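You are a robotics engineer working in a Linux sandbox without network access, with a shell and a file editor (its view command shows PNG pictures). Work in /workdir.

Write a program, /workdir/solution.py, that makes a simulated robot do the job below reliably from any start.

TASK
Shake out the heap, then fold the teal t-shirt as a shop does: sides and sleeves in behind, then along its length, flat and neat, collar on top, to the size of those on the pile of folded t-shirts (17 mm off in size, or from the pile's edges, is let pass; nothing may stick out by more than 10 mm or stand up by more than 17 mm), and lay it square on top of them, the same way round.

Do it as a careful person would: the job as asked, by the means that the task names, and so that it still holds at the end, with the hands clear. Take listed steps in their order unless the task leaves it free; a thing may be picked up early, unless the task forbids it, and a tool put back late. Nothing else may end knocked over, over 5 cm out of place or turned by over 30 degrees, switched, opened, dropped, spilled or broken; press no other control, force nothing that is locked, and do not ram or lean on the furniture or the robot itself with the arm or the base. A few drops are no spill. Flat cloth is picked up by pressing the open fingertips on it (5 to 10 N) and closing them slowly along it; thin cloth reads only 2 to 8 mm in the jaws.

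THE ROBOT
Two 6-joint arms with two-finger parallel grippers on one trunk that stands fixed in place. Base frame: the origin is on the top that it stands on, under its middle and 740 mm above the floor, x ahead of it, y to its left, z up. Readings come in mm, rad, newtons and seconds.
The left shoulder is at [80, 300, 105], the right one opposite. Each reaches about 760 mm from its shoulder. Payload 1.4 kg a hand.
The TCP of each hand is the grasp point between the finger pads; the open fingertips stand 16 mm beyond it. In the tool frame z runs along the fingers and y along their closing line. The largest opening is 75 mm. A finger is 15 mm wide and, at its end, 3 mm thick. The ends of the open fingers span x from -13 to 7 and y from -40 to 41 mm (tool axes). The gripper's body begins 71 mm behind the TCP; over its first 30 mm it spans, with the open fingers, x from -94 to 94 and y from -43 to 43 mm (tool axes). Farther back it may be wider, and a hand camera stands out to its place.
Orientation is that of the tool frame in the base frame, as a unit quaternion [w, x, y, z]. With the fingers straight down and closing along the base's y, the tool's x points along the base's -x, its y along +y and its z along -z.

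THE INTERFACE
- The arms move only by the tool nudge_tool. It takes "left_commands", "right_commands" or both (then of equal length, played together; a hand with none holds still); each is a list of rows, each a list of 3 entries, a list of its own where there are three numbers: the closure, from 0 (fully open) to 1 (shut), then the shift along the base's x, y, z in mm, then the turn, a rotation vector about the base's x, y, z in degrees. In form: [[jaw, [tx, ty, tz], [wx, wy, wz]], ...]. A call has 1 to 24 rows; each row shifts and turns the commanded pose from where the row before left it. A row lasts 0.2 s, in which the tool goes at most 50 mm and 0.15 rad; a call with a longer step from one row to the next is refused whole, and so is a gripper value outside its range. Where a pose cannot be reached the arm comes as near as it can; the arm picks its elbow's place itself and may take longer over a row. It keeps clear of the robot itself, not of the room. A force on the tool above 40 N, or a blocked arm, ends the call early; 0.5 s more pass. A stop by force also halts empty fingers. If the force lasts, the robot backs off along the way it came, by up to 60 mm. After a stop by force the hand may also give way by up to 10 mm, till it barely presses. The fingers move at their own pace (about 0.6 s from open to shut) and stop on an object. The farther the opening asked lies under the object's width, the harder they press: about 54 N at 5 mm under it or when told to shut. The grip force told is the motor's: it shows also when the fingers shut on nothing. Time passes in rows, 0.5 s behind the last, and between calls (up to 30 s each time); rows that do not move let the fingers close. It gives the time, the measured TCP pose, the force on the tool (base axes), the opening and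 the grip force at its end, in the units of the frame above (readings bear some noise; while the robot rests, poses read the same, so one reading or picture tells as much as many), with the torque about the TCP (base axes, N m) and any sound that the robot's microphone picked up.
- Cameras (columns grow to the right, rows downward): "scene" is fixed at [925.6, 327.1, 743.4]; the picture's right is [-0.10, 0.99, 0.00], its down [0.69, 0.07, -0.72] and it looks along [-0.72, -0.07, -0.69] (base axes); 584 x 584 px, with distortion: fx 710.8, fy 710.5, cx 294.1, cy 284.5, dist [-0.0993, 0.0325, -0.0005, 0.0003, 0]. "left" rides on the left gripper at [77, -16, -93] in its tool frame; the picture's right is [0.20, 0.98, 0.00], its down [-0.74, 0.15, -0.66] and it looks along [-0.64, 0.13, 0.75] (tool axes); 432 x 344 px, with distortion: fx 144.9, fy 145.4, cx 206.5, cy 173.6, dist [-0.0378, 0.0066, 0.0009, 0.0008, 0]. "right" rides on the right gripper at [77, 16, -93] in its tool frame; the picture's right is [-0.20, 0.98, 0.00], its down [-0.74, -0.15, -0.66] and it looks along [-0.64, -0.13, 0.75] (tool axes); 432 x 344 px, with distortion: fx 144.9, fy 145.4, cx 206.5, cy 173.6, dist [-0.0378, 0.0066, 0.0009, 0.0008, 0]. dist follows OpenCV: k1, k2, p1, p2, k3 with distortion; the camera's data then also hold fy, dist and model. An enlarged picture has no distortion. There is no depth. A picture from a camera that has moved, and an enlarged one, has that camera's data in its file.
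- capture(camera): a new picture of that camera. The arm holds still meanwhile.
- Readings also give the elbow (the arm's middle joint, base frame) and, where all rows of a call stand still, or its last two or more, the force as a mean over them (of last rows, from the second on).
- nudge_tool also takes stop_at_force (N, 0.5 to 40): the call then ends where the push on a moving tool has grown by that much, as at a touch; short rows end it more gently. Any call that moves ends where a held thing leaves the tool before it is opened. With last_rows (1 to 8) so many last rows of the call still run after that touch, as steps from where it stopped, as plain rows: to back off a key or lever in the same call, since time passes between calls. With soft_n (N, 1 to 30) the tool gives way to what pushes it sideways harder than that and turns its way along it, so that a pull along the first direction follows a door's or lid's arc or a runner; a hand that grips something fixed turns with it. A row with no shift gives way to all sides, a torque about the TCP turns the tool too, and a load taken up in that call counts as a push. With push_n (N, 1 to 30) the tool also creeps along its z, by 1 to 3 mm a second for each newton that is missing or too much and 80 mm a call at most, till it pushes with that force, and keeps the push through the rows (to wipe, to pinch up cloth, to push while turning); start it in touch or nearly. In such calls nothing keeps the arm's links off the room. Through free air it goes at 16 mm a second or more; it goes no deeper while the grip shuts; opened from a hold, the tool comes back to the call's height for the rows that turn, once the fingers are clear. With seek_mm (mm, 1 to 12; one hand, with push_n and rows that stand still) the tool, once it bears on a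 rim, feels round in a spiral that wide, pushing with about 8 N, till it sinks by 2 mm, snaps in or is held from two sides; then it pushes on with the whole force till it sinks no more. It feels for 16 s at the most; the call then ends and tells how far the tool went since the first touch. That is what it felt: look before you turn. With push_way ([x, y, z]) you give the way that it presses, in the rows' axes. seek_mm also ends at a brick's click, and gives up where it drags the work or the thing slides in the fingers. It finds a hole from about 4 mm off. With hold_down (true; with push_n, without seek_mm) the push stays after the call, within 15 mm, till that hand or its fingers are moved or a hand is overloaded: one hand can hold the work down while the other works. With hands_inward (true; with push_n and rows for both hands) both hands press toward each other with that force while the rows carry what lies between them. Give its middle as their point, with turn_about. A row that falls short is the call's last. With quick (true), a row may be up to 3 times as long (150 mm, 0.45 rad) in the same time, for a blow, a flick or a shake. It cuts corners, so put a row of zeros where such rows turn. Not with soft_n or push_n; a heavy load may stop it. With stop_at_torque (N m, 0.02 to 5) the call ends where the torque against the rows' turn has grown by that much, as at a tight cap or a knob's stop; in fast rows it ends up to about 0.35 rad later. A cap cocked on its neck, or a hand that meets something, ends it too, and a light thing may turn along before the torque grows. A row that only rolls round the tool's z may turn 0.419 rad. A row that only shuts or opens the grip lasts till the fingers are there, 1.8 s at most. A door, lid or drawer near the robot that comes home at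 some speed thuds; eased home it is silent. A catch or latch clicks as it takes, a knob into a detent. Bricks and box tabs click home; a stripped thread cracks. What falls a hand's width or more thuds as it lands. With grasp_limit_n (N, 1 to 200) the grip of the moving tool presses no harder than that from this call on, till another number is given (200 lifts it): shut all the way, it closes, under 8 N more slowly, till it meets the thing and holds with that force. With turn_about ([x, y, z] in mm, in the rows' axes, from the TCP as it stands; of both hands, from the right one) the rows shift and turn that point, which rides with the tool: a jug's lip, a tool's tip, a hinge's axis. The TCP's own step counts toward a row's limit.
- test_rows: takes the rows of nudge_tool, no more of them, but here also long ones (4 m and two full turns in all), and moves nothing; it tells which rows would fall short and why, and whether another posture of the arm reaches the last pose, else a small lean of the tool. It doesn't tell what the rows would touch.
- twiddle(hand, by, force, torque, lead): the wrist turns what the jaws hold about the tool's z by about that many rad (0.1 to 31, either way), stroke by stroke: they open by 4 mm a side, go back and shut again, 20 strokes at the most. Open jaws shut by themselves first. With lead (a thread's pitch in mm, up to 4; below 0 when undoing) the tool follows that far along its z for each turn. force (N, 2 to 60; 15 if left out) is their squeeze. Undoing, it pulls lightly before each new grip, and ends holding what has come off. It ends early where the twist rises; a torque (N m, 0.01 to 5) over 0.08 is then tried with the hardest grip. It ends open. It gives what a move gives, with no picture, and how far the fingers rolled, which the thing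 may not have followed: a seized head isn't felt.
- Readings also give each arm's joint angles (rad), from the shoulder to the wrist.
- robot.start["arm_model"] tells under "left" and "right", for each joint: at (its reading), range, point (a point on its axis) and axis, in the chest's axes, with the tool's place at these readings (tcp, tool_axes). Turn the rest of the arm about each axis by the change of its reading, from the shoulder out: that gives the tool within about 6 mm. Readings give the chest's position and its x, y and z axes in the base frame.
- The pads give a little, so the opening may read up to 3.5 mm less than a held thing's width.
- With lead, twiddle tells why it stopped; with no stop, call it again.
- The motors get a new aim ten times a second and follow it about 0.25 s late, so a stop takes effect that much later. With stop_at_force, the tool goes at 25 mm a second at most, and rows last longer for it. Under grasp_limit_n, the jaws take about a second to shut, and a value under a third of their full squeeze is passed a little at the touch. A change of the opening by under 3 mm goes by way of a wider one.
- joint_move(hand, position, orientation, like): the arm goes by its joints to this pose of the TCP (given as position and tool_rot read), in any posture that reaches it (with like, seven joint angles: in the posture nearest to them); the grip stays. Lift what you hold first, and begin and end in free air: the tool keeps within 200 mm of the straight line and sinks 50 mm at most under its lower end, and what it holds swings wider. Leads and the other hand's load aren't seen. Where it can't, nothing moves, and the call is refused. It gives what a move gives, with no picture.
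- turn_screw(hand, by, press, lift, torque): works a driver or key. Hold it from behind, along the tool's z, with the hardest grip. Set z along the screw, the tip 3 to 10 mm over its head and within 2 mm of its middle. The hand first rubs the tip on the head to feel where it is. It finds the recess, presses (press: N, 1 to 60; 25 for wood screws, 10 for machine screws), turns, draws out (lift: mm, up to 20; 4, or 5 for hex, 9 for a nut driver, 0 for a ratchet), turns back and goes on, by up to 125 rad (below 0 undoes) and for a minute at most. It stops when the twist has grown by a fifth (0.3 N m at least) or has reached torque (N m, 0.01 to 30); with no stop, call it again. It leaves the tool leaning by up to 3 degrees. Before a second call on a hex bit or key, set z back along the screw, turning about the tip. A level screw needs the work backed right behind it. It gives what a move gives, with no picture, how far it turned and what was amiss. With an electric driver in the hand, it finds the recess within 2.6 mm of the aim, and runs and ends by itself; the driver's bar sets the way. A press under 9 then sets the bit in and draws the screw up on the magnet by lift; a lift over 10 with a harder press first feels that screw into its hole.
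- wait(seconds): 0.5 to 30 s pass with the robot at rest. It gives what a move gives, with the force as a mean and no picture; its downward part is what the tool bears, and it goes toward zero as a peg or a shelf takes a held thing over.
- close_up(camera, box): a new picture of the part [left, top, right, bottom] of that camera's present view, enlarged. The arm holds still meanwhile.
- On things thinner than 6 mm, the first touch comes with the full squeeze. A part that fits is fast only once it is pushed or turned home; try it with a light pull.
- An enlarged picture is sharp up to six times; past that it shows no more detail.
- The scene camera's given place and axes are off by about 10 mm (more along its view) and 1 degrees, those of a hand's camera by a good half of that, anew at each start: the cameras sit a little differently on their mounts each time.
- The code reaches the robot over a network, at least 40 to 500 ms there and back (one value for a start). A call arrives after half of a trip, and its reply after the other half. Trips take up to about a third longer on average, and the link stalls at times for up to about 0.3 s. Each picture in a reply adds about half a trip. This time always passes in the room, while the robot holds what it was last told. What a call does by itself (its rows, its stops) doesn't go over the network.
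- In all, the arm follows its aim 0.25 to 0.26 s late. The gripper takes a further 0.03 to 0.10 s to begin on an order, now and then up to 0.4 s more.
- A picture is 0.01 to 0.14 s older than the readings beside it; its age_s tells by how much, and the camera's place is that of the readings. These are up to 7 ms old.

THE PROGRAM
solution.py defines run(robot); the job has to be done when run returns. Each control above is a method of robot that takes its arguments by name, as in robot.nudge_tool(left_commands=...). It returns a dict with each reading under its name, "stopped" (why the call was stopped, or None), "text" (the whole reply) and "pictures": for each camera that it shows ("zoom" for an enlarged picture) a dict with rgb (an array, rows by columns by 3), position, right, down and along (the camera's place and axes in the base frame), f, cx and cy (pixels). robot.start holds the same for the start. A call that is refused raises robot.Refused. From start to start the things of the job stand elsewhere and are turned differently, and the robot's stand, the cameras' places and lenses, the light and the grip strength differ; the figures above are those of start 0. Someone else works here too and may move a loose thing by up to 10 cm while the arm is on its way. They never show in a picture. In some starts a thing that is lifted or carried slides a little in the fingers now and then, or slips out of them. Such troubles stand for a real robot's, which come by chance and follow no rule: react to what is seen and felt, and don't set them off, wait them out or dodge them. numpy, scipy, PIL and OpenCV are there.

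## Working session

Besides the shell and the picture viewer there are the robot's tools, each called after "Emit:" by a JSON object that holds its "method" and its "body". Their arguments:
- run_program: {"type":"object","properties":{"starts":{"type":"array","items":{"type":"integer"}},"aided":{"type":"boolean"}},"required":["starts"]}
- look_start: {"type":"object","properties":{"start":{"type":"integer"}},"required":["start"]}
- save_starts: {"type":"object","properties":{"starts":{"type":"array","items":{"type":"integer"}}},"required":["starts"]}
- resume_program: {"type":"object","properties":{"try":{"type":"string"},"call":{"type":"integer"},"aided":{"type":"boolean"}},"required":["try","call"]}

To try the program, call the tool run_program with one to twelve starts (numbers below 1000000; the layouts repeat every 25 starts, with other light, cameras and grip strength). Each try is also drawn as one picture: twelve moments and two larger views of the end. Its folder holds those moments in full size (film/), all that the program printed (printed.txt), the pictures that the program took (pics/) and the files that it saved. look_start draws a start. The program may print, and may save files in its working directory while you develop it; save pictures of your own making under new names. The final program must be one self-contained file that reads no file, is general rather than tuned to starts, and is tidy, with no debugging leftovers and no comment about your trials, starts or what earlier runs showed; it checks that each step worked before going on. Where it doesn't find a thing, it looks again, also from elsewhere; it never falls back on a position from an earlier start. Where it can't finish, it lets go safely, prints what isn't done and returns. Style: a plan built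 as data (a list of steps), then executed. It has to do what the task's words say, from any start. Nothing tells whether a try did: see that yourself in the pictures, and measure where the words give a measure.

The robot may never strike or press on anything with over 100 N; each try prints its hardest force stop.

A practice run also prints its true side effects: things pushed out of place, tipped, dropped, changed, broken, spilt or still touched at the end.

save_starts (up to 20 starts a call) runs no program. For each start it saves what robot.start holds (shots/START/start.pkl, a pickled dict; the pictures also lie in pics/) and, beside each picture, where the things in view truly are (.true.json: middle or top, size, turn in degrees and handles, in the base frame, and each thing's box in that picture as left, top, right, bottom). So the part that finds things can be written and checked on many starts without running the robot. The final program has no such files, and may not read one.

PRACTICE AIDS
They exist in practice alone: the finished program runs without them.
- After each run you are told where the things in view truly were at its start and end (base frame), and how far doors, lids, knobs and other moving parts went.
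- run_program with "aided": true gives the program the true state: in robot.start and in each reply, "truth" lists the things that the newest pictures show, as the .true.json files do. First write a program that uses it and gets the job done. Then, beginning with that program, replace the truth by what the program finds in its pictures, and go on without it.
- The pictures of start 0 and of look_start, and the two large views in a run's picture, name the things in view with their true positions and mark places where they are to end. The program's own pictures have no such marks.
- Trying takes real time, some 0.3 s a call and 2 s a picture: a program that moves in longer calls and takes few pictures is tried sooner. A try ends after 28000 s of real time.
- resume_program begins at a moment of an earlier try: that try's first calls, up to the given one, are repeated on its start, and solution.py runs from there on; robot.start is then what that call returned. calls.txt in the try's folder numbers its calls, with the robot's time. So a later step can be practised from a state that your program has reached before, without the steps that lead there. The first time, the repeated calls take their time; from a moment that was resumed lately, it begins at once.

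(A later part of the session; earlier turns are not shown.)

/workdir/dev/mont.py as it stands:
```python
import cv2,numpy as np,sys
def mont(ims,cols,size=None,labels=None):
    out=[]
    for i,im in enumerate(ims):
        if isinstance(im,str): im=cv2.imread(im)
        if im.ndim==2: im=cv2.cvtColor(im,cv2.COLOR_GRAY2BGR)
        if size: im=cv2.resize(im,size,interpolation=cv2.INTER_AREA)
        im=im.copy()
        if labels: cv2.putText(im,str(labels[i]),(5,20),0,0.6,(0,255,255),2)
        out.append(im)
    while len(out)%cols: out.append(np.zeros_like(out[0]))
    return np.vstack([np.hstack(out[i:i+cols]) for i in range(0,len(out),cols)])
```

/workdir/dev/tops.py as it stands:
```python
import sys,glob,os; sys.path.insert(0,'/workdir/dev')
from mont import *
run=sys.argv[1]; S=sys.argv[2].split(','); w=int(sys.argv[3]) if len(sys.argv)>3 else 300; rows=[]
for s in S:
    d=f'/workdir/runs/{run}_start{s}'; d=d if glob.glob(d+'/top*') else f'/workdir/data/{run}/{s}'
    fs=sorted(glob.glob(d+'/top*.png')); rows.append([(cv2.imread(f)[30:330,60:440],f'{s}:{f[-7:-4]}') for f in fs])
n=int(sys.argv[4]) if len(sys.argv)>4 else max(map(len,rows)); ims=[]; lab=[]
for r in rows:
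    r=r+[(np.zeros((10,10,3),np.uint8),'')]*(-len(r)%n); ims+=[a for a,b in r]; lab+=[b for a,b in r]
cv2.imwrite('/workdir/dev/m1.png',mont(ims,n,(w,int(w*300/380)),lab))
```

View /workdir/dev/m1.png

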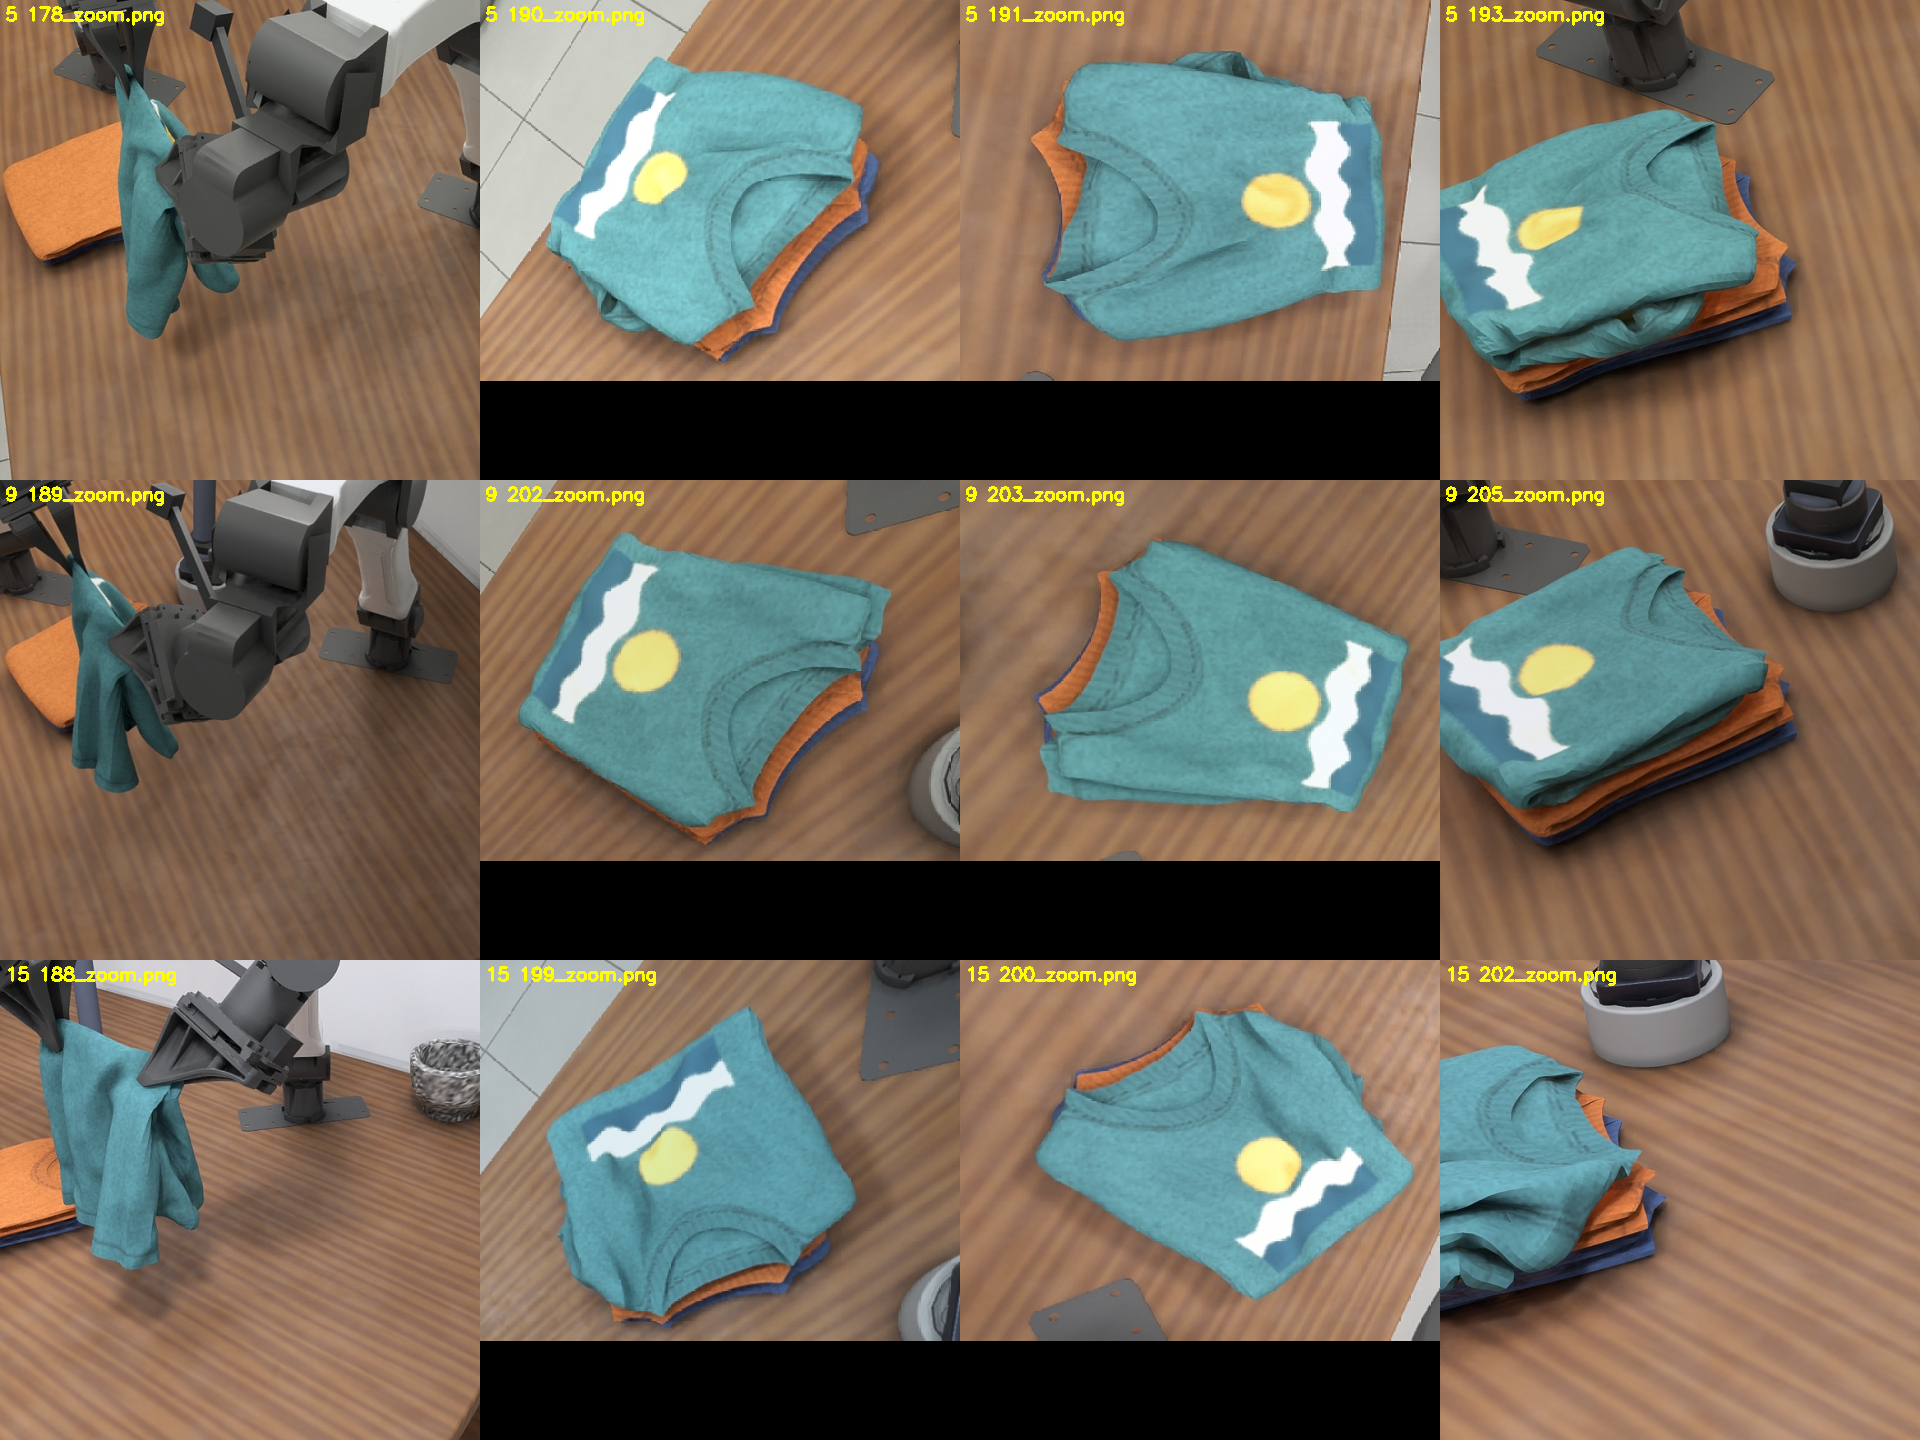

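```bash
cd /workdir; for s in 11 13 14 19 23; do echo == $s; grep -n -B4 -m1 'TROUBLE an arm' data/050/$s/log.txt | cut -c1-420; done; echo; for s in 22 23 18; do echo == $s; grep -n -B5 -A3 'TROUBLE [^a]' data/050/$s/log.txt | cut -c1-330 | head -50; done
```

```text
== 11
110-  pinch.travel t=307.5 r23 | l 181,132,170 e 21,-16,38 F 0,-1,1 op 38.1 | r 510,-55,179 e -19,3,47 F -3,-3,-2 op 37.7 gap 180  
111-  pinch.travel t=309.5 r3 | l 162,147,136 e 1,-1,4 F 2,-1,1 op 38.1 | r 528,-56,133 e 0,2,1 F -3,-4,-2 op 37.7 gap 186  
112-  hang_and_lay.pinch t=312.7 r4 | l 181,139,32 e -1,3,-2 F -1,0,2 op 38.1 | r 502,-46,32 e -4,0,-2 F 3,3,1 op 37.7 gap 176  
113-  pinch.press t=314.9 r7 | l 184,133,15 e 2,-2,12 F 0,0,1 op 38.1 | r 508,-44,11 e 1,2,8 F 2,3,2 op 36.9 gap 181  ["left hand out of reach, approached as far as the arm can: row 3 (row 3: the arm would meet the robot's body; short by 4.0 mm and 0.0 rad)"]
114:TROUBLE an arm fell short
== 13
109-  pinch.travel t=285.6 r20 | l 246,137,234 e -2,1,1 F 0,0,1 op 37.9 | r 433,-106,227 e -8,0,-2 F -2,-3,-3 op 37.7 gap 150  
110-  pinch.travel t=289.8 r6 | l 179,154,135 e 0,0,3 F 1,0,3 op 37.9 | r 530,-50,137 e 4,7,6 F -3,-4,-2 op 37.7 gap 162  
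111-  hang_and_lay.pinch t=292.6 r5 | l 198,147,31 e -3,6,-3 F 0,-1,1 op 37.9 | r 500,-46,22 e -5,-2,-12 F 4,4,-1 op 37.7 gap 153  
112-  pinch.press t=295.1 r15 | l 201,141,4 e 0,0,1 F -1,0,4 op 36.9 | r 506,-42,5 e 1,3,3 F 0,2,7 op 37.3 gap 156  ["left hand out of reach, approached as far as the arm can: row 5 (row 5: the arm would meet the robot's body; short by 3.0 mm and 0.0 rad)"]
113:TROUBLE an arm fell short
== 14
86-  pinch.travel t=191.3 r21 | l 206,119,171 e 22,-10,39 F 1,-1,1 op 37.9 | r 525,-87,180 e -18,1,48 F -4,-3,-3 op 37.9 gap 183  
87-  pinch.travel t=192.9 r3 | l 185,128,135 e 1,-1,3 F 1,0,1 op 37.9 | r 544,-87,134 e 1,1,2 F -4,-3,-2 op 37.9 gap 181  
88-  hang_and_lay.pinch t=194.6 r4 | l 204,121,32 e -2,5,-2 F -1,-1,0 op 37.9 | r 520,-78,33 e -2,-3,-1 F 4,0,0 op 37.9 gap 174  
89-  pinch.press t=196.9 r16 | l 205,117,4 e 0,0,0 F 0,1,3 op 36.7 | r 521,-73,2 e -1,2,-2 F 2,0,5 op 37.0 gap 180  ["left hand out of reach, approached as far as the arm can: row 6 (row 6: the arm would meet the robot's body; short by 10.0 mm and 0.035 rad)"]
90:TROUBLE an arm fell short
== 19
86-  pinch.travel t=218.3 r25 | l 192,119,169 e 21,-11,37 F 1,0,0 op 37.9 | r 514,-79,180 e -14,4,48 F -4,-1,-3 op 37.9 gap 184  
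87-  pinch.travel t=219.9 r3 | l 171,128,132 e 1,-2,0 F 0,0,1 op 37.9 | r 529,-80,132 e 1,3,1 F -4,-3,-1 op 37.9 gap 181  
88-  hang_and_lay.pinch t=222.4 r4 | l 190,120,34 e -2,3,0 F -1,0,0 op 37.9 | r 503,-71,25 e -3,-2,-9 F 3,2,0 op 37.9 gap 173  
89-  pinch.press t=224.9 r13 | l 194,113,5 e 2,-4,2 F -2,0,8 op 37.0 | r 506,-69,-2 e -1,1,-5 F 1,2,8 op 37.2 gap 180  ["left hand out of reach, approached as far as the arm can: row 6 (row 6: the arm would meet the robot's body; short by 7.0 mm and 0.035 rad)"]
90:TROUBLE an arm fell short
== 23
115-  pinch.travel t=285.1 r18 | l 212,148,170 e 23,-12,38 F 1,0,2 op 38.0 | r 530,-47,179 e -20,-2,47 F -4,-3,-3 op 38.1 gap 168  
116-  pinch.travel t=286.6 r1 | l 188,159,134 e 0,-1,2 F 0,0,2 op 38.0 | r 550,-42,133 e 0,4,2 F -3,-4,-3 op 38.1 gap 176  
117-  hang_and_lay.pinch t=289.2 r4 | l 210,148,34 e 0,0,0 F -1,-1,1 op 38.0 | r 531,-31,35 e 2,2,1 F 1,0,0 op 38.1 gap 159  
118-  pinch.press t=291.9 r14 | l 210,148,5 e -1,0,2 F -2,1,11 op 38.0 | r 528,-31,5 e -1,1,1 F 2,4,8 op 37.0 gap 168  ["left hand out of reach, approached as far as the arm can: row 7 (row 7: the arm would meet the robot's body; short by 9.0 mm and 0.035 rad)"]
119:TROUBLE an arm fell short

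== 22
93-  pinch.shut t=223.3 r10 | l 559,239,4 e -1,-1,1 F 2,-1,10 op 3.5 | r 387,22,6 e -2,0,3 F 0,-1,10 op 3.2 gap 76  
94-  carry.carry t=229.1 r50 | l 419,315,424 e -2,-5,-3 F 0,-2,2 op 3.2 | r 271,98,419 e 1,14,-19 F 0,4,1 op 2.7 gap 35  
95-  carry.carry t=232.0 r20 | l 269,356,446 e -5,-8,-5 F 0,0,1 op 3.2 | r 136,130,450 e -2,-1,5 F 1,1,0 op 2.3 gap 38  
96-     gl008 [[[272,367,449],[138,106,461],[155,90,106],[220,443,135]],[198,268,57]] 0.15 461.0
97-  carry.carry t=238.7 r63 | l 445,249,202 e -5,-8,-7 F 0,0,0 op 2.9 | r 312,21,203 e 0,2,-10 F -1,-1,-1 op 2.6 gap 83 stopped in row 24 (right hand): the arm was blocked; the commanded pose is now the measured one 
98:TROUBLE stopped in row 24 (right hand): the arm was blocked; the commanded pose is now the measured one
99-     gl009 [[[456,259,201],[333,2,176],[202,64,2],[298,338,14]],[238,291,4]] 0.45 216.0
100-  let_go.carry t=244.5 r65 | l 430,219,52 e 4,1,2 F -2,2,-1 op 2.6 | r 427,-47,50 e 1,-1,0 F 0,0,1 op 2.6 gap 85  
101-  release.grip t=246.0 r13 | l 431,216,52 e 5,-2,2 F -3,2,0 op 74.8 | r 430,-46,51 e 4,0,1 F 0,0,1 op 74.8 gap 82  
--
124-  carry.carry t=287.0 r15 | l 418,442,22 e -2,2,6 F 0,0,0 op 2.4  
125-  release.grip t=288.1 r10 | l 422,442,18 e 2,2,3 F 0,0,0 op 37.1  
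126-  string_out.release t=289.4 r9 | l 424,438,93 e 4,-2,-2 F 0,0,-1 op 37.5  
127-  overlook.travel t=295.0 r38 | l 389,317,311 e 3,3,-12 F 0,0,-2 op 1.9 | r 337,-147,405 e 55,-59,-4 F 0,-1,2 op 0.0 gap 328  
128-  overlook.travel t=296.9 r12 | l 364,296,407 e -3,0,-2 F 0,-2,-2 op 2.0 | r 294,-84,407 e 11,4,-2 F 0,0,0 op 0.0 gap 280  
129:TROUBLE cloth hangs on a finger
130-     gl011 [[[291,294,166],[325,281,338],[375,338,170],[417,244,24]],[400,212,105]] 0.15 427.0
131-  let_go.travel t=302.6 r31 | r 343,-396,406 e -5,10,-3 F -1,0,1 op 0.0  
132-  let_go.travel t=308.2 r32 | l 433,202,271 e -11,14,21 F -2,1,-2 op 2.0  
== 23
75-  overlook.travel t=189.8 r7 | l 381,340,362 e 14,30,-47 F -1,0,-2 op 0.0 | r 267,-32,374 e 0,41,-36 F 0,1,-2 op 0.0 gap 265  
76-  overlook.travel t=191.3 r2 | l 370,313,410 e 3,3,1 F -2,0,-3 op 0.0 | r 267,-73,412 e 0,0,3 F 0,0,-2 op 0.0 gap 306  
77-  overlook.travel t=195.7 r6 | l 342,417,405 e -1,-2,-4 F 1,0,1 op 0.0 | r 264,-73,412 e -1,-2,3 F -1,0,-3 op 0.0 gap 295  
78-  overlook.travel t=200.2 r6 | l 267,75,412 e 1,3,3 F 0,0,1 op 0.0 | r 346,-417,408 e 2,1,-1 F 0,0,-2 op 0.0 gap 297  
79-  overlook.travel t=204.8 r6 | l 334,157,408 e 0,-3,-1 F 0,0,0 op 0.0 | r 334,-157,407 e 0,4,-2 F 1,0,2 op 0.0 gap 215  
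80:TROUBLE the shirt is not in sight
81-     gl007 [[[437,59,2],[533,360,2],[297,490,20],[148,72,3]],[318,268,10]] 0.7 36.0
82-  overlook.travel t=211.6 r10 | l 366,325,411 e 0,-2,2 F 2,0,3 op 0.0 | r 253,-66,410 e -2,-3,1 F 1,-1,2 op 0.0 gap 306  
83-  overlook.travel t=216.1 r5 | l 344,418,409 e 0,0,0 F 0,-1,-2 op 0.0 | r 270,-71,407 e 4,1,-2 F -1,0,0 op 0.0 gap 293  
== 18
116-  overlook.travel t=270.3 r3 | l 335,165,412 e -1,0,3 F 0,0,-2 op 0.0 | r 311,-131,409 e -5,-2,0 F -2,0,1 op 0.0 gap 201  
117-SEEN k011 area 76832 mid 390,44 print 347,97 ('[[[490,-146,9],[574,-77,2],[382,201,8],[317,75,1]],[253,200,2]]', 0.51, 27.0)
118-  sides? 234,208 133 2,2,1,1,2,3,2,3,4,5,5,1,5,18,5,3,4,3,3,2,2,3,-1,1,0,3,0,-1 -435,3 -159,-7
119-OP fold it along its length onto the pile min 26
120-  overlook.travel t=274.9 r7 | l 256,61,411 e 5,1,2 F 0,0,0 op 0.0 | r 312,-123,406 e 0,1,-3 F 0,-2,0 op 0.0 gap 136  
121:TROUBLE the pile is not in sight
122-     gl012 [[[490,-146,9],[574,-77,2],[382,201,8],[317,75,1]],[253,200,2]] 0.51 27.0
123-  overlook.travel t=280.5 r7 | l 338,175,407 e -4,-3,-2 F 0,-1,1 op 0.0 | r 321,-138,408 e 0,0,-2 F 1,1,2 op 0.0 gap 214  
124-SEEN k013 area 77328 mid 391,45 print 348,97 ('[[[490,-146,9],[574,-77,2],[382,201,8],[317,75,1]],[253,200,2]]', 0.51, 27.0)
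125-RESULT back,right,front,left 129,251,105,-196 pile 216 172 40
126-     [[[490,-146,9],[574,-77,2],[382,201,8],[317,75,1]],[253,200,2],[[604,-36,10],[310,248,11],[198,148,12],[464,-173,11]]] 0.51 27.0
127-  sides? 235,210 133 3,2,2,2,2,2,3,4,5,6,6,2,4,19,6,4,4,3,3,2,3,3,0,0,0,2,0,-2 -436,2 -160,-6
128-OP fold it along its length onto the pile min 26
129-  overlook.travel t=285.5 r10 | l 253,57,411 e 1,-3,2 F 0,1,-3 op 0.0 | r 310,-122,414 e -2,3,5 F 0,0,0 op 0.0 gap 132  
130:TROUBLE the pile is not in sight
131-     gl015 [[[490,-146,9],[574,-77,2],[382,201,8],[317,75,1]],[253,200,2]] 0.51 27.0
132-  overlook.travel t=291.1 r8 | l 340,179,405 e -2,1,-4 F 0,0,1 op 0.0 | r 323,-139,405 e 2,-1,-4 F 0,1,2 op 0.0 gap 217  
133-SEEN k016 area 77324 mid 391,45 print 348,97 ('[[[490,-146,9],[574,-77,2],[382,201,8],[317,75,1]],[253,200,2]]', 0.51, 27.0)
134-RESULT back,right,front,left 129,253,105,-196 pile 216 172 40
135-     [[[490,-146,9],[574,-77,2],[382,201,8],[317,75,1]],[253,200,2],[[604,-36,10],[310,248,11],[198,148,12],[464,-173,11]]] 0.51 27.0
136-  sides? 235,210 133 4,2,2,2,2,2,3,3,5,5,5,1,4,19,7,4,4,3,4,3,2,4,0,0,0,2,0,-2 -437,1 -160,-6
137-OP fold it along its length onto the pile min 26
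138-  overlook.travel t=296.1 r9 | l 253,59,413 e 2,-1,4 F 1,1,1 op 0.0 | r 310,-124,411 e -2,1,2 F 0,0,0 op 0.0 gap 135  
139:TROUBLE the pile is not in sight
140-     gl018 [[[490,-146,9],[574,-77,2],[382,201,8],[317,75,1]],[253,200,2]] 0.51 27.0
141-  overlook.travel t=301.6 r7 | l 337,177,406 e -5,-2,-3 F -1,-1,-2 op 0.0 | r 321,-139,410 e 0,-1,1 F -1,-1,0 op 0.0 gap 216  
142-SEEN k019 area 77316 mid 391,45 print 348,98 ('[[[490,-146,9],[574,-77,2],[382,201,8],[317,75,1]],[253,200,2]]', 0.51, 27.0)
```

```bash
cd /workdir/dev; python tops.py 050 2,11,13,16,22,23 250 7
```

```text
(no output)
```

View /workdir/dev/m1.png

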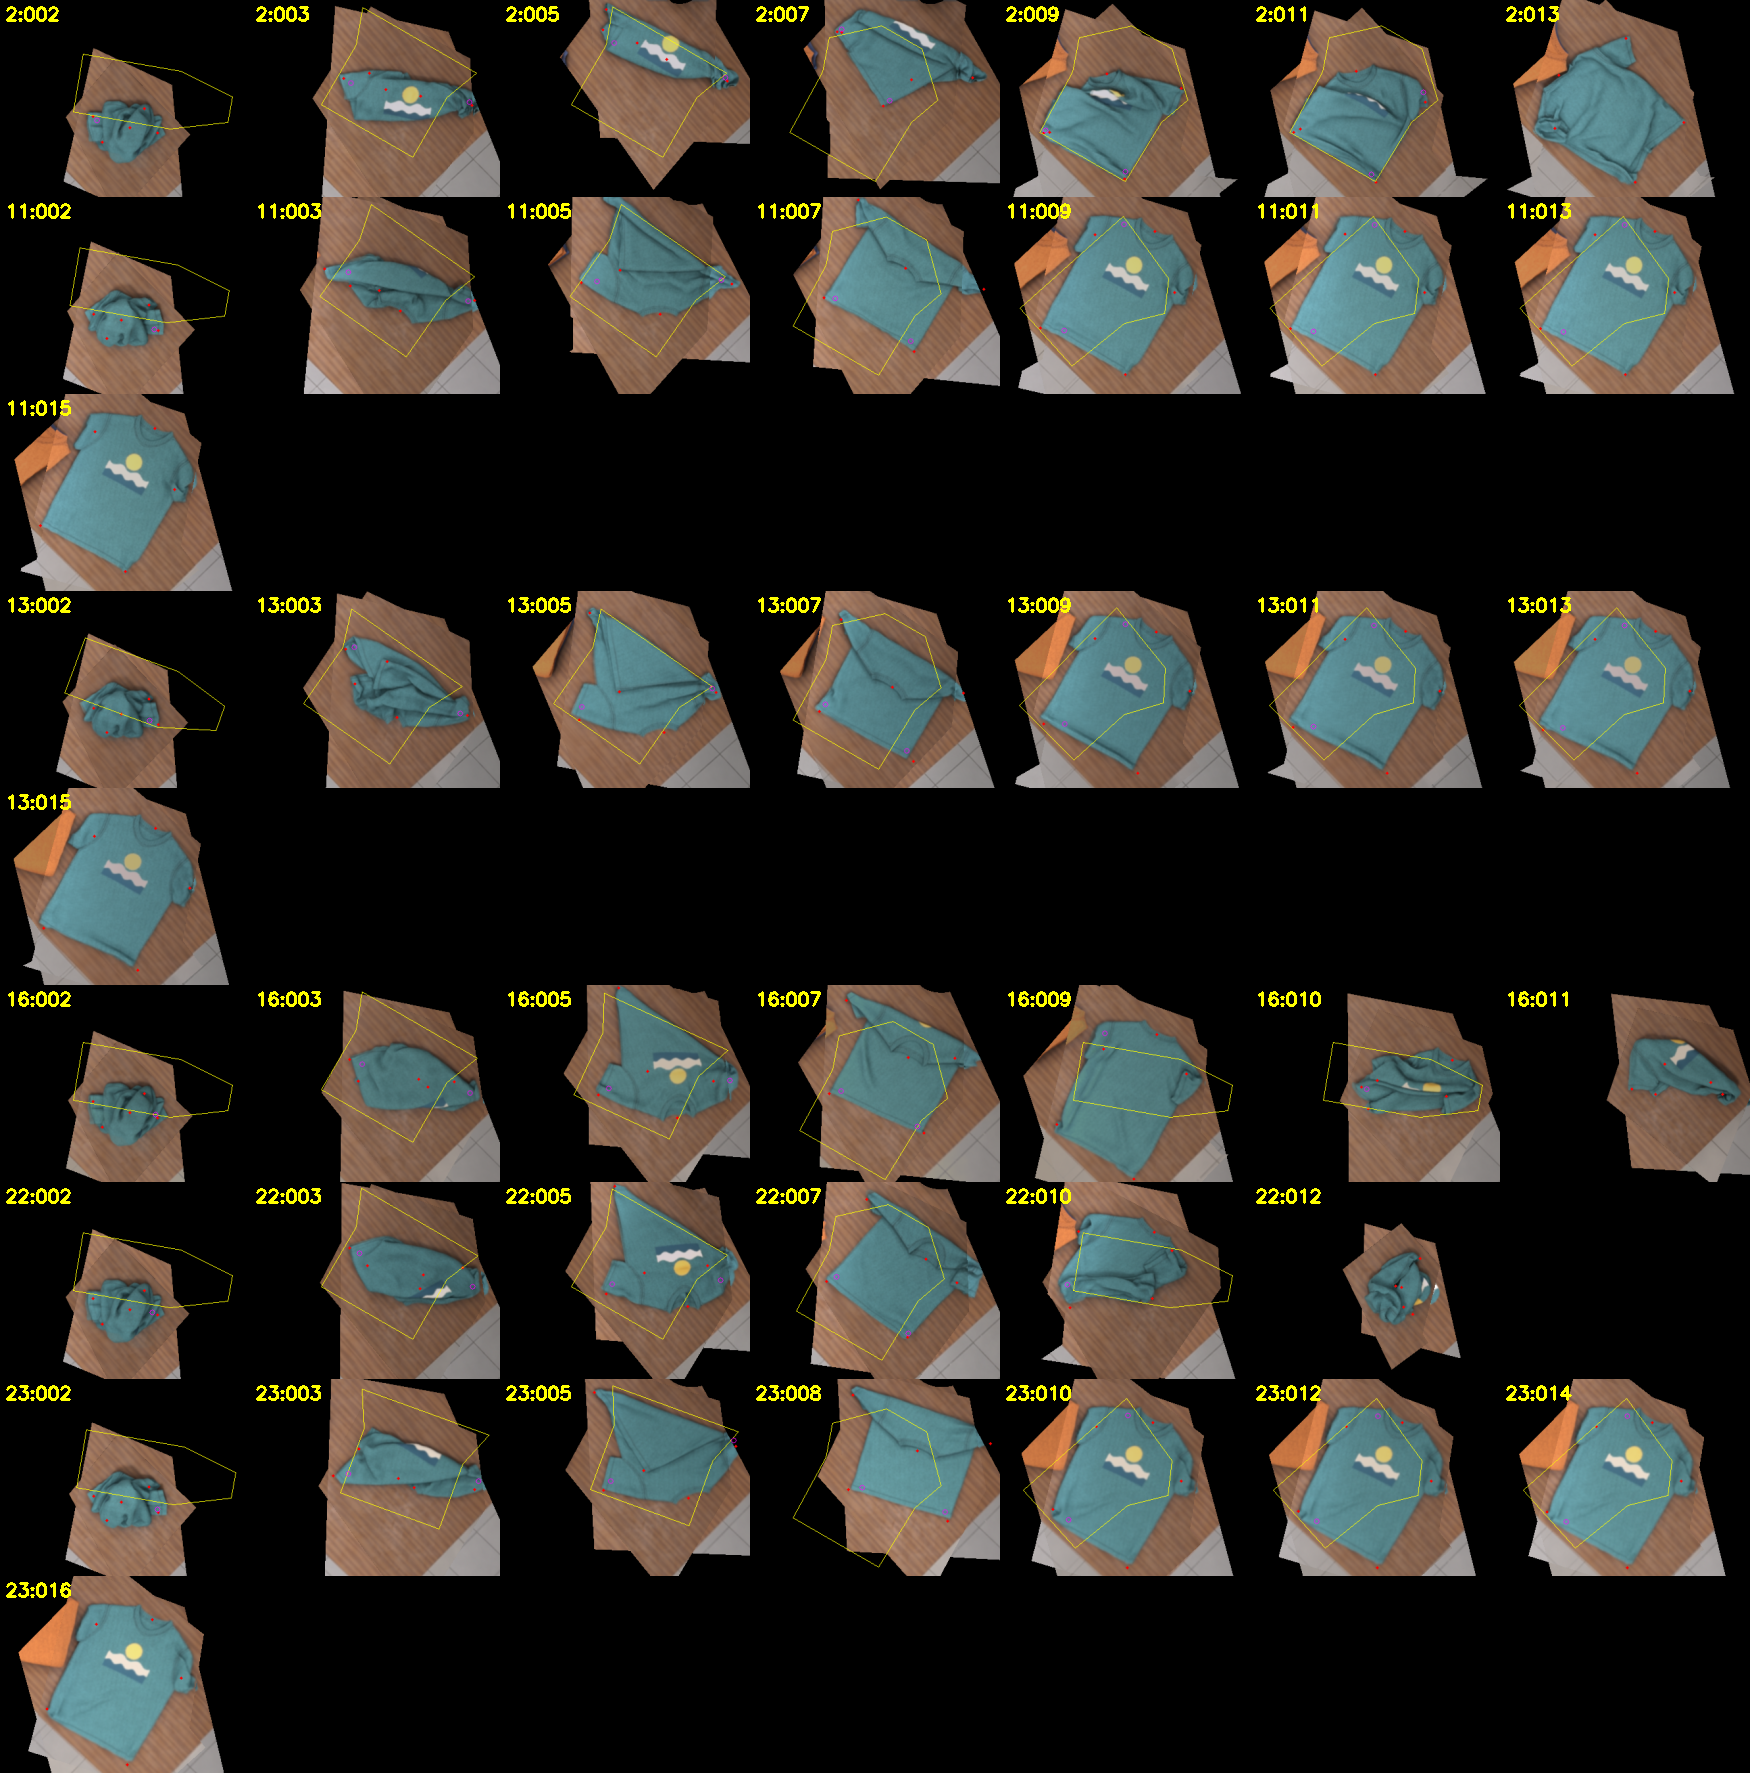

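```bash
cd /workdir; for s in 5 9 15 18 11 13 14 19 23; do echo == $s; awk '/OP fold the first/{f=1} /OP fold the second|OP string/{f=0} f' data/050/$s/log.txt | grep 'stance\|pinch.press\|TROUB\|out of reach' | cut -c1-75,130-330; done; head -c 1500 data/050/22/calls.txt; echo; grep -n 'blocked' data/050/22/calls.txt | cut -c1-600
```

```text
== 5
  stance 44 ['l yaw -25 tilt 30 lean 0', 'r yaw -25 tilt 30 lean -0']
  pinch.press t=236.4 r16 | l 199,81,4 e -1,1,1 F -2,1,11 op 37.0 | r 514,-
== 9
  stance 69 ['l yaw -31 tilt 4 lean 0', 'r yaw 149 tilt -15 lean -0']
  pinch.press t=250.8 r11 | l 224,188,2 e -1,2,2 F -1,1,12 op 37.0 | r 525,
== 15
  stance 57 ['l yaw -29 tilt 17 lean 0', 'r yaw 150 tilt -15 lean -0']
  pinch.press t=228.6 r15 | l 222,158,5 e 0,-1,3 F -2,1,14 op 36.5 | r 522,
== 18
  stance 68 ['l yaw -30 tilt 5 lean 0', 'r yaw 150 tilt -15 lean 0']
  pinch.press t=209.7 r23 | l 227,178,4 e 0,1,3 F 0,2,14 op 36.9 | r 527,-1
== 11
  stance 50 ['l yaw -30 tilt 30 lean 0', 'r yaw -30 tilt 30 lean -0']
  pinch.press t=314.9 r7 | l 184,133,15 e 2,-2,12 F 0,0,1 op 38.1 | r 508,- of reach, approached as far as the arm can: row 3 (row 3: the arm would meet the robot's body; short by 4.0 mm and 0.0 rad)"]
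TROUBLE an arm fell short
  stance 50 ['l yaw -30 tilt 28 lean 0', 'r yaw -30 tilt 30 lean -0']
  pinch.press t=354.1 r12 | l 184,137,9 e 0,0,6 F 0,0,1 op 37.0 | r 508,-46f reach, approached as far as the arm can: row 4 (row 4: the arm would meet the robot's body; short by 4.0 mm and 0.0 rad)"]
TROUBLE an arm fell short
  stance 50 ['l yaw -30 tilt 28 lean 0', 'r yaw -30 tilt 30 lean -0']
  pinch.press t=393.0 r10 | l 185,137,11 e 0,0,8 F 0,-1,1 op 38.0 | r 510,- of reach, approached as far as the arm can: row 4 (row 4: the arm would meet the robot's body; short by 5.0 mm and 0.0 rad)"]
TROUBLE an arm fell short
== 13
  stance 47 ['l yaw -30 tilt 25 lean 0', 'r yaw 149 tilt -15 lean 0']
  pinch.press t=295.1 r15 | l 201,141,4 e 0,0,1 F -1,0,4 op 36.9 | r 506,-4f reach, approached as far as the arm can: row 5 (row 5: the arm would meet the robot's body; short by 3.0 mm and 0.0 rad)"]
TROUBLE an arm fell short
  stance 44 ['l yaw -30 tilt 30 lean 0', 'r yaw 149 tilt -17 lean 0']
  pinch.press t=335.1 r9 | l 203,136,12 e 0,0,9 F -1,-1,1 op 38.1 | r 515,-of reach, approached as far as the arm can: row 4 (row 4: the arm would meet the robot's body; short by 5.0 mm and 0.0 rad)"]
TROUBLE an arm fell short
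  stance 45 ['l yaw -30 tilt 28 lean 0', 'r yaw 149 tilt -17 lean 0']
  pinch.press t=376.0 r8 | l 204,137,8 e 1,-1,5 F -1,0,1 op 37.9 | r 517,-4f reach, approached as far as the arm can: row 5 (row 5: the arm would meet the robot's body; short by 7.0 mm and 0.017 rad)"]
TROUBLE an arm fell short
== 14
  stance 46 ['l yaw -30 tilt 30 lean 0', 'r yaw -30 tilt 30 lean -0']
  pinch.press t=196.9 r16 | l 205,117,4 e 0,0,0 F 0,1,3 op 36.7 | r 521,-73of reach, approached as far as the arm can: row 6 (row 6: the arm would meet the robot's body; short by 10.0 mm and 0.035 rad)"]
TROUBLE an arm fell short
  stance 47 ['l yaw -30 tilt 30 lean 0', 'r yaw -30 tilt 30 lean -0']
  pinch.press t=226.4 r7 | l 203,118,4 e -1,1,1 F 0,0,1 op 38.0 | r 521,-76of reach, approached as far as the arm can: row 5 (row 5: the arm would meet the robot's body; short by 6.0 mm and 0.017 rad)"]
TROUBLE an arm fell short
  stance 47 ['l yaw -31 tilt 30 lean 0', 'r yaw -31 tilt 30 lean -0']
  pinch.press t=256.6 r4 | l 206,120,8 e 1,-1,4 F 0,-1,1 op 37.8 | r 521,-7f reach, approached as far as the arm can: row 5 (row 5: the arm would meet the robot's body; short by 7.0 mm and 0.017 rad)"]
TROUBLE an arm fell short
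  stance 47 ['l yaw -29 tilt 30 lean 0', 'r yaw -29 tilt 30 lean -0']
  pinch.press t=481.6 r7 | l 203,121,8 e 0,-1,5 F -1,0,1 op 38.0 | r 524,-6t of reach, approached as far as the arm can: row 5 (row 5: the arm would meet the robot's body; short by 7.0 mm and 0.017 rad)"]
TROUBLE an arm fell short
  stance 47 ['l yaw -29 tilt 30 lean 0', 'r yaw -29 tilt 30 lean -0']
  pinch.press t=511.4 r5 | l 202,123,9 e 0,0,6 F 0,-1,2 op 38.0 | r 525,-67of reach, approached as far as the arm can: row 5 (row 5: the arm would meet the robot's body; short by 7.0 mm and 0.017 rad)"]
TROUBLE an arm fell short
  stance 47 ['l yaw -29 tilt 30 lean 0', 'r yaw -29 tilt 30 lean -0']
  pinch.press t=540.6 r4 | l 202,122,9 e -1,0,5 F -1,-1,1 op 37.9 | r 523,-of reach, approached as far as the arm can: row 5 (row 5: the arm would meet the robot's body; short by 7.0 mm and 0.017 rad)"]
TROUBLE an arm fell short
== 19
  stance 45 ['l yaw -31 tilt 30 lean 0', 'r yaw -31 tilt 30 lean -0']
  pinch.press t=224.9 r13 | l 194,113,5 e 2,-4,2 F -2,0,8 op 37.0 | r 506,-ut of reach, approached as far as the arm can: row 6 (row 6: the arm would meet the robot's body; short by 7.0 mm and 0.035 rad)"]
TROUBLE an arm fell short
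  stance 45 ['l yaw -31 tilt 30 lean 0', 'r yaw -31 tilt 30 lean -0']
  pinch.press t=259.1 r8 | l 196,115,5 e 1,-1,1 F -1,1,6 op 38.2 | r 503,-7t of reach, approached as far as the arm can: row 6 (row 6: the arm would meet the robot's body; short by 8.0 mm and 0.035 rad)"]
TROUBLE an arm fell short
  stance 45 ['l yaw -32 tilt 30 lean 0', 'r yaw -32 tilt 30 lean -0']
  pinch.press t=294.3 r10 | l 197,114,5 e 1,-2,2 F -2,2,7 op 38.1 | r 502,-ut of reach, approached as far as the arm can: row 6 (row 6: the arm would meet the robot's body; short by 8.0 mm and 0.035 rad)"]
TROUBLE an arm fell short
  stance 46 ['l yaw -28 tilt 30 lean 0', 'r yaw -28 tilt 30 lean -0']
  pinch.press t=534.1 r8 | l 191,103,4 e -1,-1,1 F -2,1,13 op 37.9 | r 509,
  carry.carry t=548.6 r31 | l 186,118,12 e 0,4,4 F 2,-1,1 op 3.0 | r 448,-1 of reach, approached as far as the arm can: row 22 (row 22: the arm would meet the robot's body; short by 8.0 mm and 0.035 rad)"]
TROUBLE an arm fell short
== 23
  stance 52 ['l yaw -27 tilt 26 lean 0', 'r yaw -28 tilt 30 lean -0']
  pinch.press t=291.9 r14 | l 210,148,5 e -1,0,2 F -2,1,11 op 38.0 | r 528,t of reach, approached as far as the arm can: row 7 (row 7: the arm would meet the robot's body; short by 9.0 mm and 0.035 rad)"]
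TROUBLE an arm fell short
  stance 53 ['l yaw -28 tilt 25 lean 0', 'r yaw -29 tilt 30 lean -0']
  pinch.press t=325.5 r13 | l 211,147,6 e 0,-1,3 F -2,2,13 op 37.9 | r 531,t of reach, approached as far as the arm can: row 7 (row 7: the arm would meet the robot's body; short by 7.0 mm and 0.017 rad)"]
TROUBLE an arm fell short
  stance 54 ['l yaw -28 tilt 27 lean 0', 'r yaw -28 tilt 30 lean -0']
  pinch.press t=359.0 r10 | l 212,144,6 e 0,-1,3 F -2,1,8 op 36.8 | r 536,-of reach, approached as far as the arm can: row 6 (row 6: the arm would meet the robot's body; short by 6.0 mm and 0.017 rad)"]
TROUBLE an arm fell short
1 0.1 s capture
2 0.5 s capture
3 1.5 s joint_move
4 2.4 s joint_move
5 8.0 s nudge_tool
6 9.8 s nudge_tool
7 10.0 s capture
8 10.3 s capture
9 14.0 s nudge_tool
10 14.2 s capture
11 14.5 s capture
12 18.3 s nudge_tool
13 18.5 s capture
14 18.8 s capture
15 24.6 s nudge_tool
16 26.1 s nudge_tool
17 26.3 s capture
18 26.6 s capture
19 39.3 s nudge_tool
20 40.8 s nudge_tool
21 41.0 s capture
22 41.4 s capture
23 41.8 s close_up
24 42.1 s close_up
25 42.6 s capture
26 49.1 s nudge_tool
27 50.6 s nudge_tool
28 50.9 s capture
29 52.5 s nudge_tool
30 54.7 s nudge_tool
31 56.4 s nudge_tool
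32 57.3 s nudge_tool
33 63.0 s nudge_tool
34 63.9 s nudge_tool
35 69.7 s nudge_tool
36 70.6 s nudge_tool
37 71.7 s nudge_tool
38 73.6 s nudge_tool
39 77.1 s nudge_tool
40 77.4 s capture
41 77.7 s capture
42 81.6 s nudge_tool
43 81.8 s capture
44 82.2 s capture
45 86.1 s nudge_tool
46 86.3 s capture
47 86.6 s capture
48 86.9 s close_up
49 87.2 s close_up
50 87.8 s capture
51 98.8 s nudge_tool
52 100.3 s nudge_tool
53 100.5 s capture
54 100.9 s capture
55 102.8 s nudge_tool
56 105.4 s nudge_tool
57 107.1 s nudge_tool
58 108.0 s nudge_tool
59 113.2 s nudge_tool
60 113.4 s capture
61 115.9 s nudge_tool
62 121.7 s nudge_tool
63 123.0 s nudge_tool
64 124.4 s nudge_tool
65 130.1 s nudge_tool
66 131.6 s nudge_tool
67 131.8 s capture
68 132.1 s capture
69 135.9 s nudge_tool
70 136.1 s capture
71 136.5 s capture
72 140.4 s nudge_tool
73 140.7 s capture
74 141.0 s capture
75 141.3 s close_up
76 141.6 s close
```

```bash
cd /workdir; for s in 2 16; do echo == $s; grep -v '^  [a-z_]*\.[a-z_]* t=' data/050/$s/log.txt | uniq | cut -c1-220; done; cd dev; python - <<'E'
import sys,glob; sys.path.insert(0,'/workdir/dev')
from mont import *
F=['2/top003.png','2/gl004.jpg','2/top005.png','2/gl006.jpg','2/top007.png','2/gl008.jpg','16/top007.png','16/top009.png','16/top010.png','16/top011.png','22/gl008.jpg','22/gl011.jpg']
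ims=[cv2.imread('/workdir/data/050/'+f) for f in F]; ims=[i[30:330,60:440] if i.shape[1]==450 else i[0:460] for i in ims]
cv2.imwrite('/workdir/dev/m1.png',mont(ims,4,(440,347),F))
E
```

```text
== 2
VARIANT {'hem_grip': 0, 'collar': 4, 'hem': 2, 'rise': 90, 'crease': 0, 'half': 48}
calibration 3309 1339 [ 0.7 -0.4  0.4 -0.5  1.4  1.   1.6 -1.  -1.2 -0.   0.2  1.7 -0.5  0.4  0.6  0.2 -0.4  0.7  0.3 -0.3  0.4  0.8  0.7  0.4] 1.4
Tue Dec 22 16:17:12 2026 pile 263,-159,0 114 215 172 28
SEEN k002 area 29376 mid 492,139 print None ('[[[430,198,1],[488,154,1],[455,42,1],[505,239,1]],[533,71,5]]', 0.2, 111.0)
OP string the heap out min 1
  place 430,440 80 cost 2
  stance 81 ['l yaw -35 tilt 30 lean -0']
SEEN k003 area 47596 mid 396,227 print 422,251 ('[[[322,122,2],[373,173,2],[420,435,18],[339,44,1]],[392,278,2]]', 0.35, 42.0)
  hem? 139 12,24,1,-19,-17,1,1,-20,46,23,1,-17,-33,-21,-10,0
OP shake it out by two corners min 9
  place 230,270 150 cost 84
  stance 32 ['l yaw 78 tilt 30 lean 0', 'r yaw 78 tilt 23 lean 0']
     gl004 [[[391,-35,305],[445,52,273],[597,292,368],[395,-76,338]],[506,134,276]] 0.24 384.0
SEEN k005 area 45016 mid 254,251 print 263,271 ('[[[191,72,2],[231,177,1],[347,450,16],[129,82,1]],[280,267,2]]', 0.31, 40.0)
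  hem? 137 8,15,0,-11,-24,0,-2,-25,45,23,1,-20,-37,-25,-13,-2
OP shake it out by two corners min 17
  place 230,270 150 cost 84
  stance 27 ['l yaw 75 tilt 30 lean 0', 'r yaw 75 tilt 30 lean 0']
     gl006 [[[379,-66,231],[526,94,138],[593,282,361],[361,-58,225]],[515,145,236]] 0.17 382.0
SEEN k007 area 68568 mid 272,219 print None ('[[[197,24,2],[422,165,2],[337,436,14],[199,38,1]],[343,250,2]]', 0.47, 32.0)
  hem? 147 0,1,-2,-2,-2,-2,3,-3,3,0,-3,-6,0,1,-1,0
  flat? 255 0,-10,-7,5,-4,0,-1,1,37,21,-74,-39,-2,18,-3,-26 False
  hem? 147 0,1,-2,-2,-2,-2,3,-3,3,0,-3,-6,0,1,-1,0
  flat? 255 0,-10,-7,5,-4,0,-1,1,37,21,-74,-39,-2,18,-3,-26 False
  hem? 147 0,1,-2,-2,-2,-2,3,-3,3,0,-3,-6,0,1,-1,0
OP lay it flat from its hem min 23
  place 560,20 -30 cost 236
  stance 61 ['l yaw 33 tilt 30 lean 0', 'r yaw 34 tilt 16 lean 0']
     gl008 [[[138,104,444],[282,339,456],[271,359,142],[147,117,446]],[209,150,199]] 0.18 461.0
SEEN k009 area 85792 mid 462,95 print None ('[[[504,-108,2],[644,138,3],[369,311,1],[502,-89,2]],[324,85,10]]', 0.6, 48.0)
  hem? 153 0,2,-2,0,-4,1,2,2,6,2,-1,-2,-1,0,0,0
  flat? 307 -1,-25,-36,13,0,0,-43,-48,51,33,0,2,1,7,2,-5 False
  hem? 153 0,2,-2,0,-4,1,2,2,6,2,-1,-2,-1,0,0,0
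  flat? 307 -1,-25,-36,13,0,0,-43,-48,51,33,0,2,1,7,2,-5 False
  hem? 153 0,2,-2,0,-4,1,2,2,6,2,-1,-2,-1,0,0,0
OP lay it flat from its hem min 27
  place 560,20 -30 cost 234
  stance 199 ['l yaw -137 tilt -32 lean -0', 'r yaw 62 tilt 28 lean -0']
     gl010 [[[139,100,445],[286,349,463],[267,380,152],[148,116,442]],[164,179,192]] 0.18 467.0
SEEN k011 area 88880 mid 456,98 print None ('[[[502,-107,5],[655,142,9],[411,293,1],[493,-88,6]],[316,83,2]]', 0.61, 36.0)
  hem? 163 1,1,0,-2,-1,-1,0,1,-3,3,4,-4,0,2,-5,0
  flat? 315 1,2,11,-33,-22,-6,27,20,-39,-30,1,-1,-5,-4,1,3 False
  hem? 163 1,1,0,-2,-1,-1,0,1,-3,3,4,-4,0,2,-5,0
  flat? 315 1,2,11,-33,-22,-6,27,20,-39,-30,1,-1,-5,-4,1,3 False
  hem? 163 1,1,0,-2,-1,-1,0,1,-3,3,4,-4,0,2,-5,0
OP lay it flat from its hem min 31
  place 560,20 -30 cost 228
  stance 1877 ['l yaw -23 tilt 34 lean -0', 'r yaw 89 tilt 58 lean -1']
     gl012 [[[273,392,195],[288,380,461],[141,133,438],[203,203,35]],[141,60,235]] 0.14 470.0
SEEN k013 area 114900 mid 440,83 print None ('[[[473,319,2],[655,170,14],[490,-73,28],[217,142,1]],[329,-61,26]]', 0.78, 36.0)
  hem? 141 -9,-7,0,11,-7,-2,2,7,3,1,-2,-3,7,3,-2,-8
  flat? 384 -1,-2,4,-5,-12,-9,4,3,-1,1,-7,-1,5,9,3,-1 False
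END min 35
== 16
VARIANT {'hem_grip': 1, 'collar': -3, 'hem': 2, 'rise': 110, 'crease': 0, 'half': 60}
calibration 3619 1492 [ 1.  -0.6  0.2  0.9  0.4  0.  -1.4  0.5  1.  -0.   0.6  0.6 -0.2 -0.1 -0.2  1.1 -0.5  2.2  2.2 -1.1 -0.6  0.5 -0.6 -0.7] 1.3
Tue Dec 22 16:17:08 2026 pile 217,-104,0 130 217 169 36
SEEN k002 area 29696 mid 485,145 print None ('[[[430,198,1],[488,154,1],[455,42,1],[505,239,1]],[533,71,5]]', 0.2, 111.0)
OP string the heap out min 1
  place 440,440 80 cost 4
  stance 62 ['l yaw -4 tilt 30 lean 0']
SEEN k003 area 56052 mid 391,247 print None ('[[[386,272,3],[327,63,4],[393,88,1],[395,381,7]],[410,301,2]]', 0.38, 38.0)
  hem? 167 2,-1,-4,-10,5,0,-14,-27,32,14,-1,-18,-10,-6,2,5
OP shake it out by two corners min 8
  place 230,270 150 cost 84
  stance 36 ['l yaw 72 tilt 30 lean 0', 'r yaw 72 tilt 22 lean 0']
     gl004 [[[509,134,180],[383,-65,333],[512,22,76],[585,293,265]],[597,245,144]] 0.21 365.0
SEEN k005 area 96100 mid 346,255 print 353,302 ('[[[362,209,2],[109,121,2],[434,59,13],[392,409,1]],[504,299,2]]', 0.63, 34.0)
  hem? 164 0,1,1,-1,2,1,-3,-9,24,7,-8,-24,-30,-13,0,-1
OP shake it out by two corners min 14
  place 220,260 155 cost 89
  stance 25 ['l yaw 94 tilt 30 lean 0', 'r yaw 94 tilt 30 lean 0']
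     gl006 [[[553,260,54],[424,-1,51],[415,-82,360],[587,254,341]],[555,121,291]] 0.18 372.0
SEEN k007 area 100812 mid 343,213 print None ('[[[551,288,6],[430,1,2],[146,53,18],[322,382,14]],[320,240,6]]', 0.69, 30.0)
  hem? 156 1,1,1,0,2,1,-1,-3,4,1,-3,-7,-2,-2,0,2
  flat? 307 -2,-8,0,4,-7,-1,14,25,29,17,2,-1,-1,3,1,-5 False
  hem? 156 1,1,1,0,2,1,-1,-3,4,1,-3,-7,-2,-2,0,2
  flat? 307 -2,-8,0,4,-7,-1,14,25,29,17,2,-1,-1,3,1,-5 False
  hem? 156 1,1,1,0,2,1,-1,-3,4,1,-3,-7,-2,-2,0,2
OP lay it flat from its hem min 20
  place 600,50 -30 cost 308
  stance 183 ['l yaw -25 tilt 30 lean -0', 'r yaw 155 tilt 5 lean 0']
     gl008 [[[320,357,457],[202,144,443],[176,135,114],[254,360,125]],[210,278,52]] 0.16 470.0
SEEN k009 area 128552 mid 430,146 print None ('[[[691,166,3],[524,-67,2],[295,74,1],[371,326,14]],[251,237,2]]', 0.86, 31.0)
  hem? 148 0,0,-1,0,-6,-2,3,6,2,0,0,-2,2,0,-1,-1
  flat? 427 -1,2,2,-2,-1,1,1,0,0,0,-4,1,4,4,1,-1 False
  hem? 148 0,0,-1,0,-6,-2,3,6,2,0,0,-2,2,0,-1,-1
  flat? 427 -1,2,2,-2,-1,1,1,0,0,0,-4,1,4,4,1,-1 False
  hem? 148 0,0,-1,0,-6,-2,3,6,2,0,0,-2,2,0,-1,-1
  flat? 427 -1,2,2,-2,-1,1,1,0,0,0,-4,1,4,4,1,-1 False
  hem? 148 0,0,-1,0,-6,-2,3,6,2,0,0,-2,2,0,-1,-1
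  flat? 427 -1,2,2,-2,-1,1,1,0,0,0,-4,1,4,4,1,-1 False
OP string the heap out min 24
  place 440,440 80 cost 4
  stance 59 ['l yaw -56 tilt 30 lean -0']
SEEN k010 area 54180 mid 402,276 print None ('[[[410,98,5],[476,118,36],[439,357,13],[391,147,4]],[329,375,2]]', 0.38, 54.0)
  hem? 166 17,12,2,-2,-16,-3,3,-4,22,1,-1,-3,-18,-19,-8,8
OP string the heap out min 27
  place 440,440 80 cost 4
  stance 68 ['l yaw -32 tilt 30 lean -0']
SEEN k011 area 40208 mid 365,303 print None ('[[[432,437,33],[397,401,1],[433,233,1],[417,160,1]],[341,261,2]]', 0.29, 68.0)
  hem? 160 3,0,-8,-15,2,19,9,-11,-2,4,6,0,-11,3,1,2
END min 31
```

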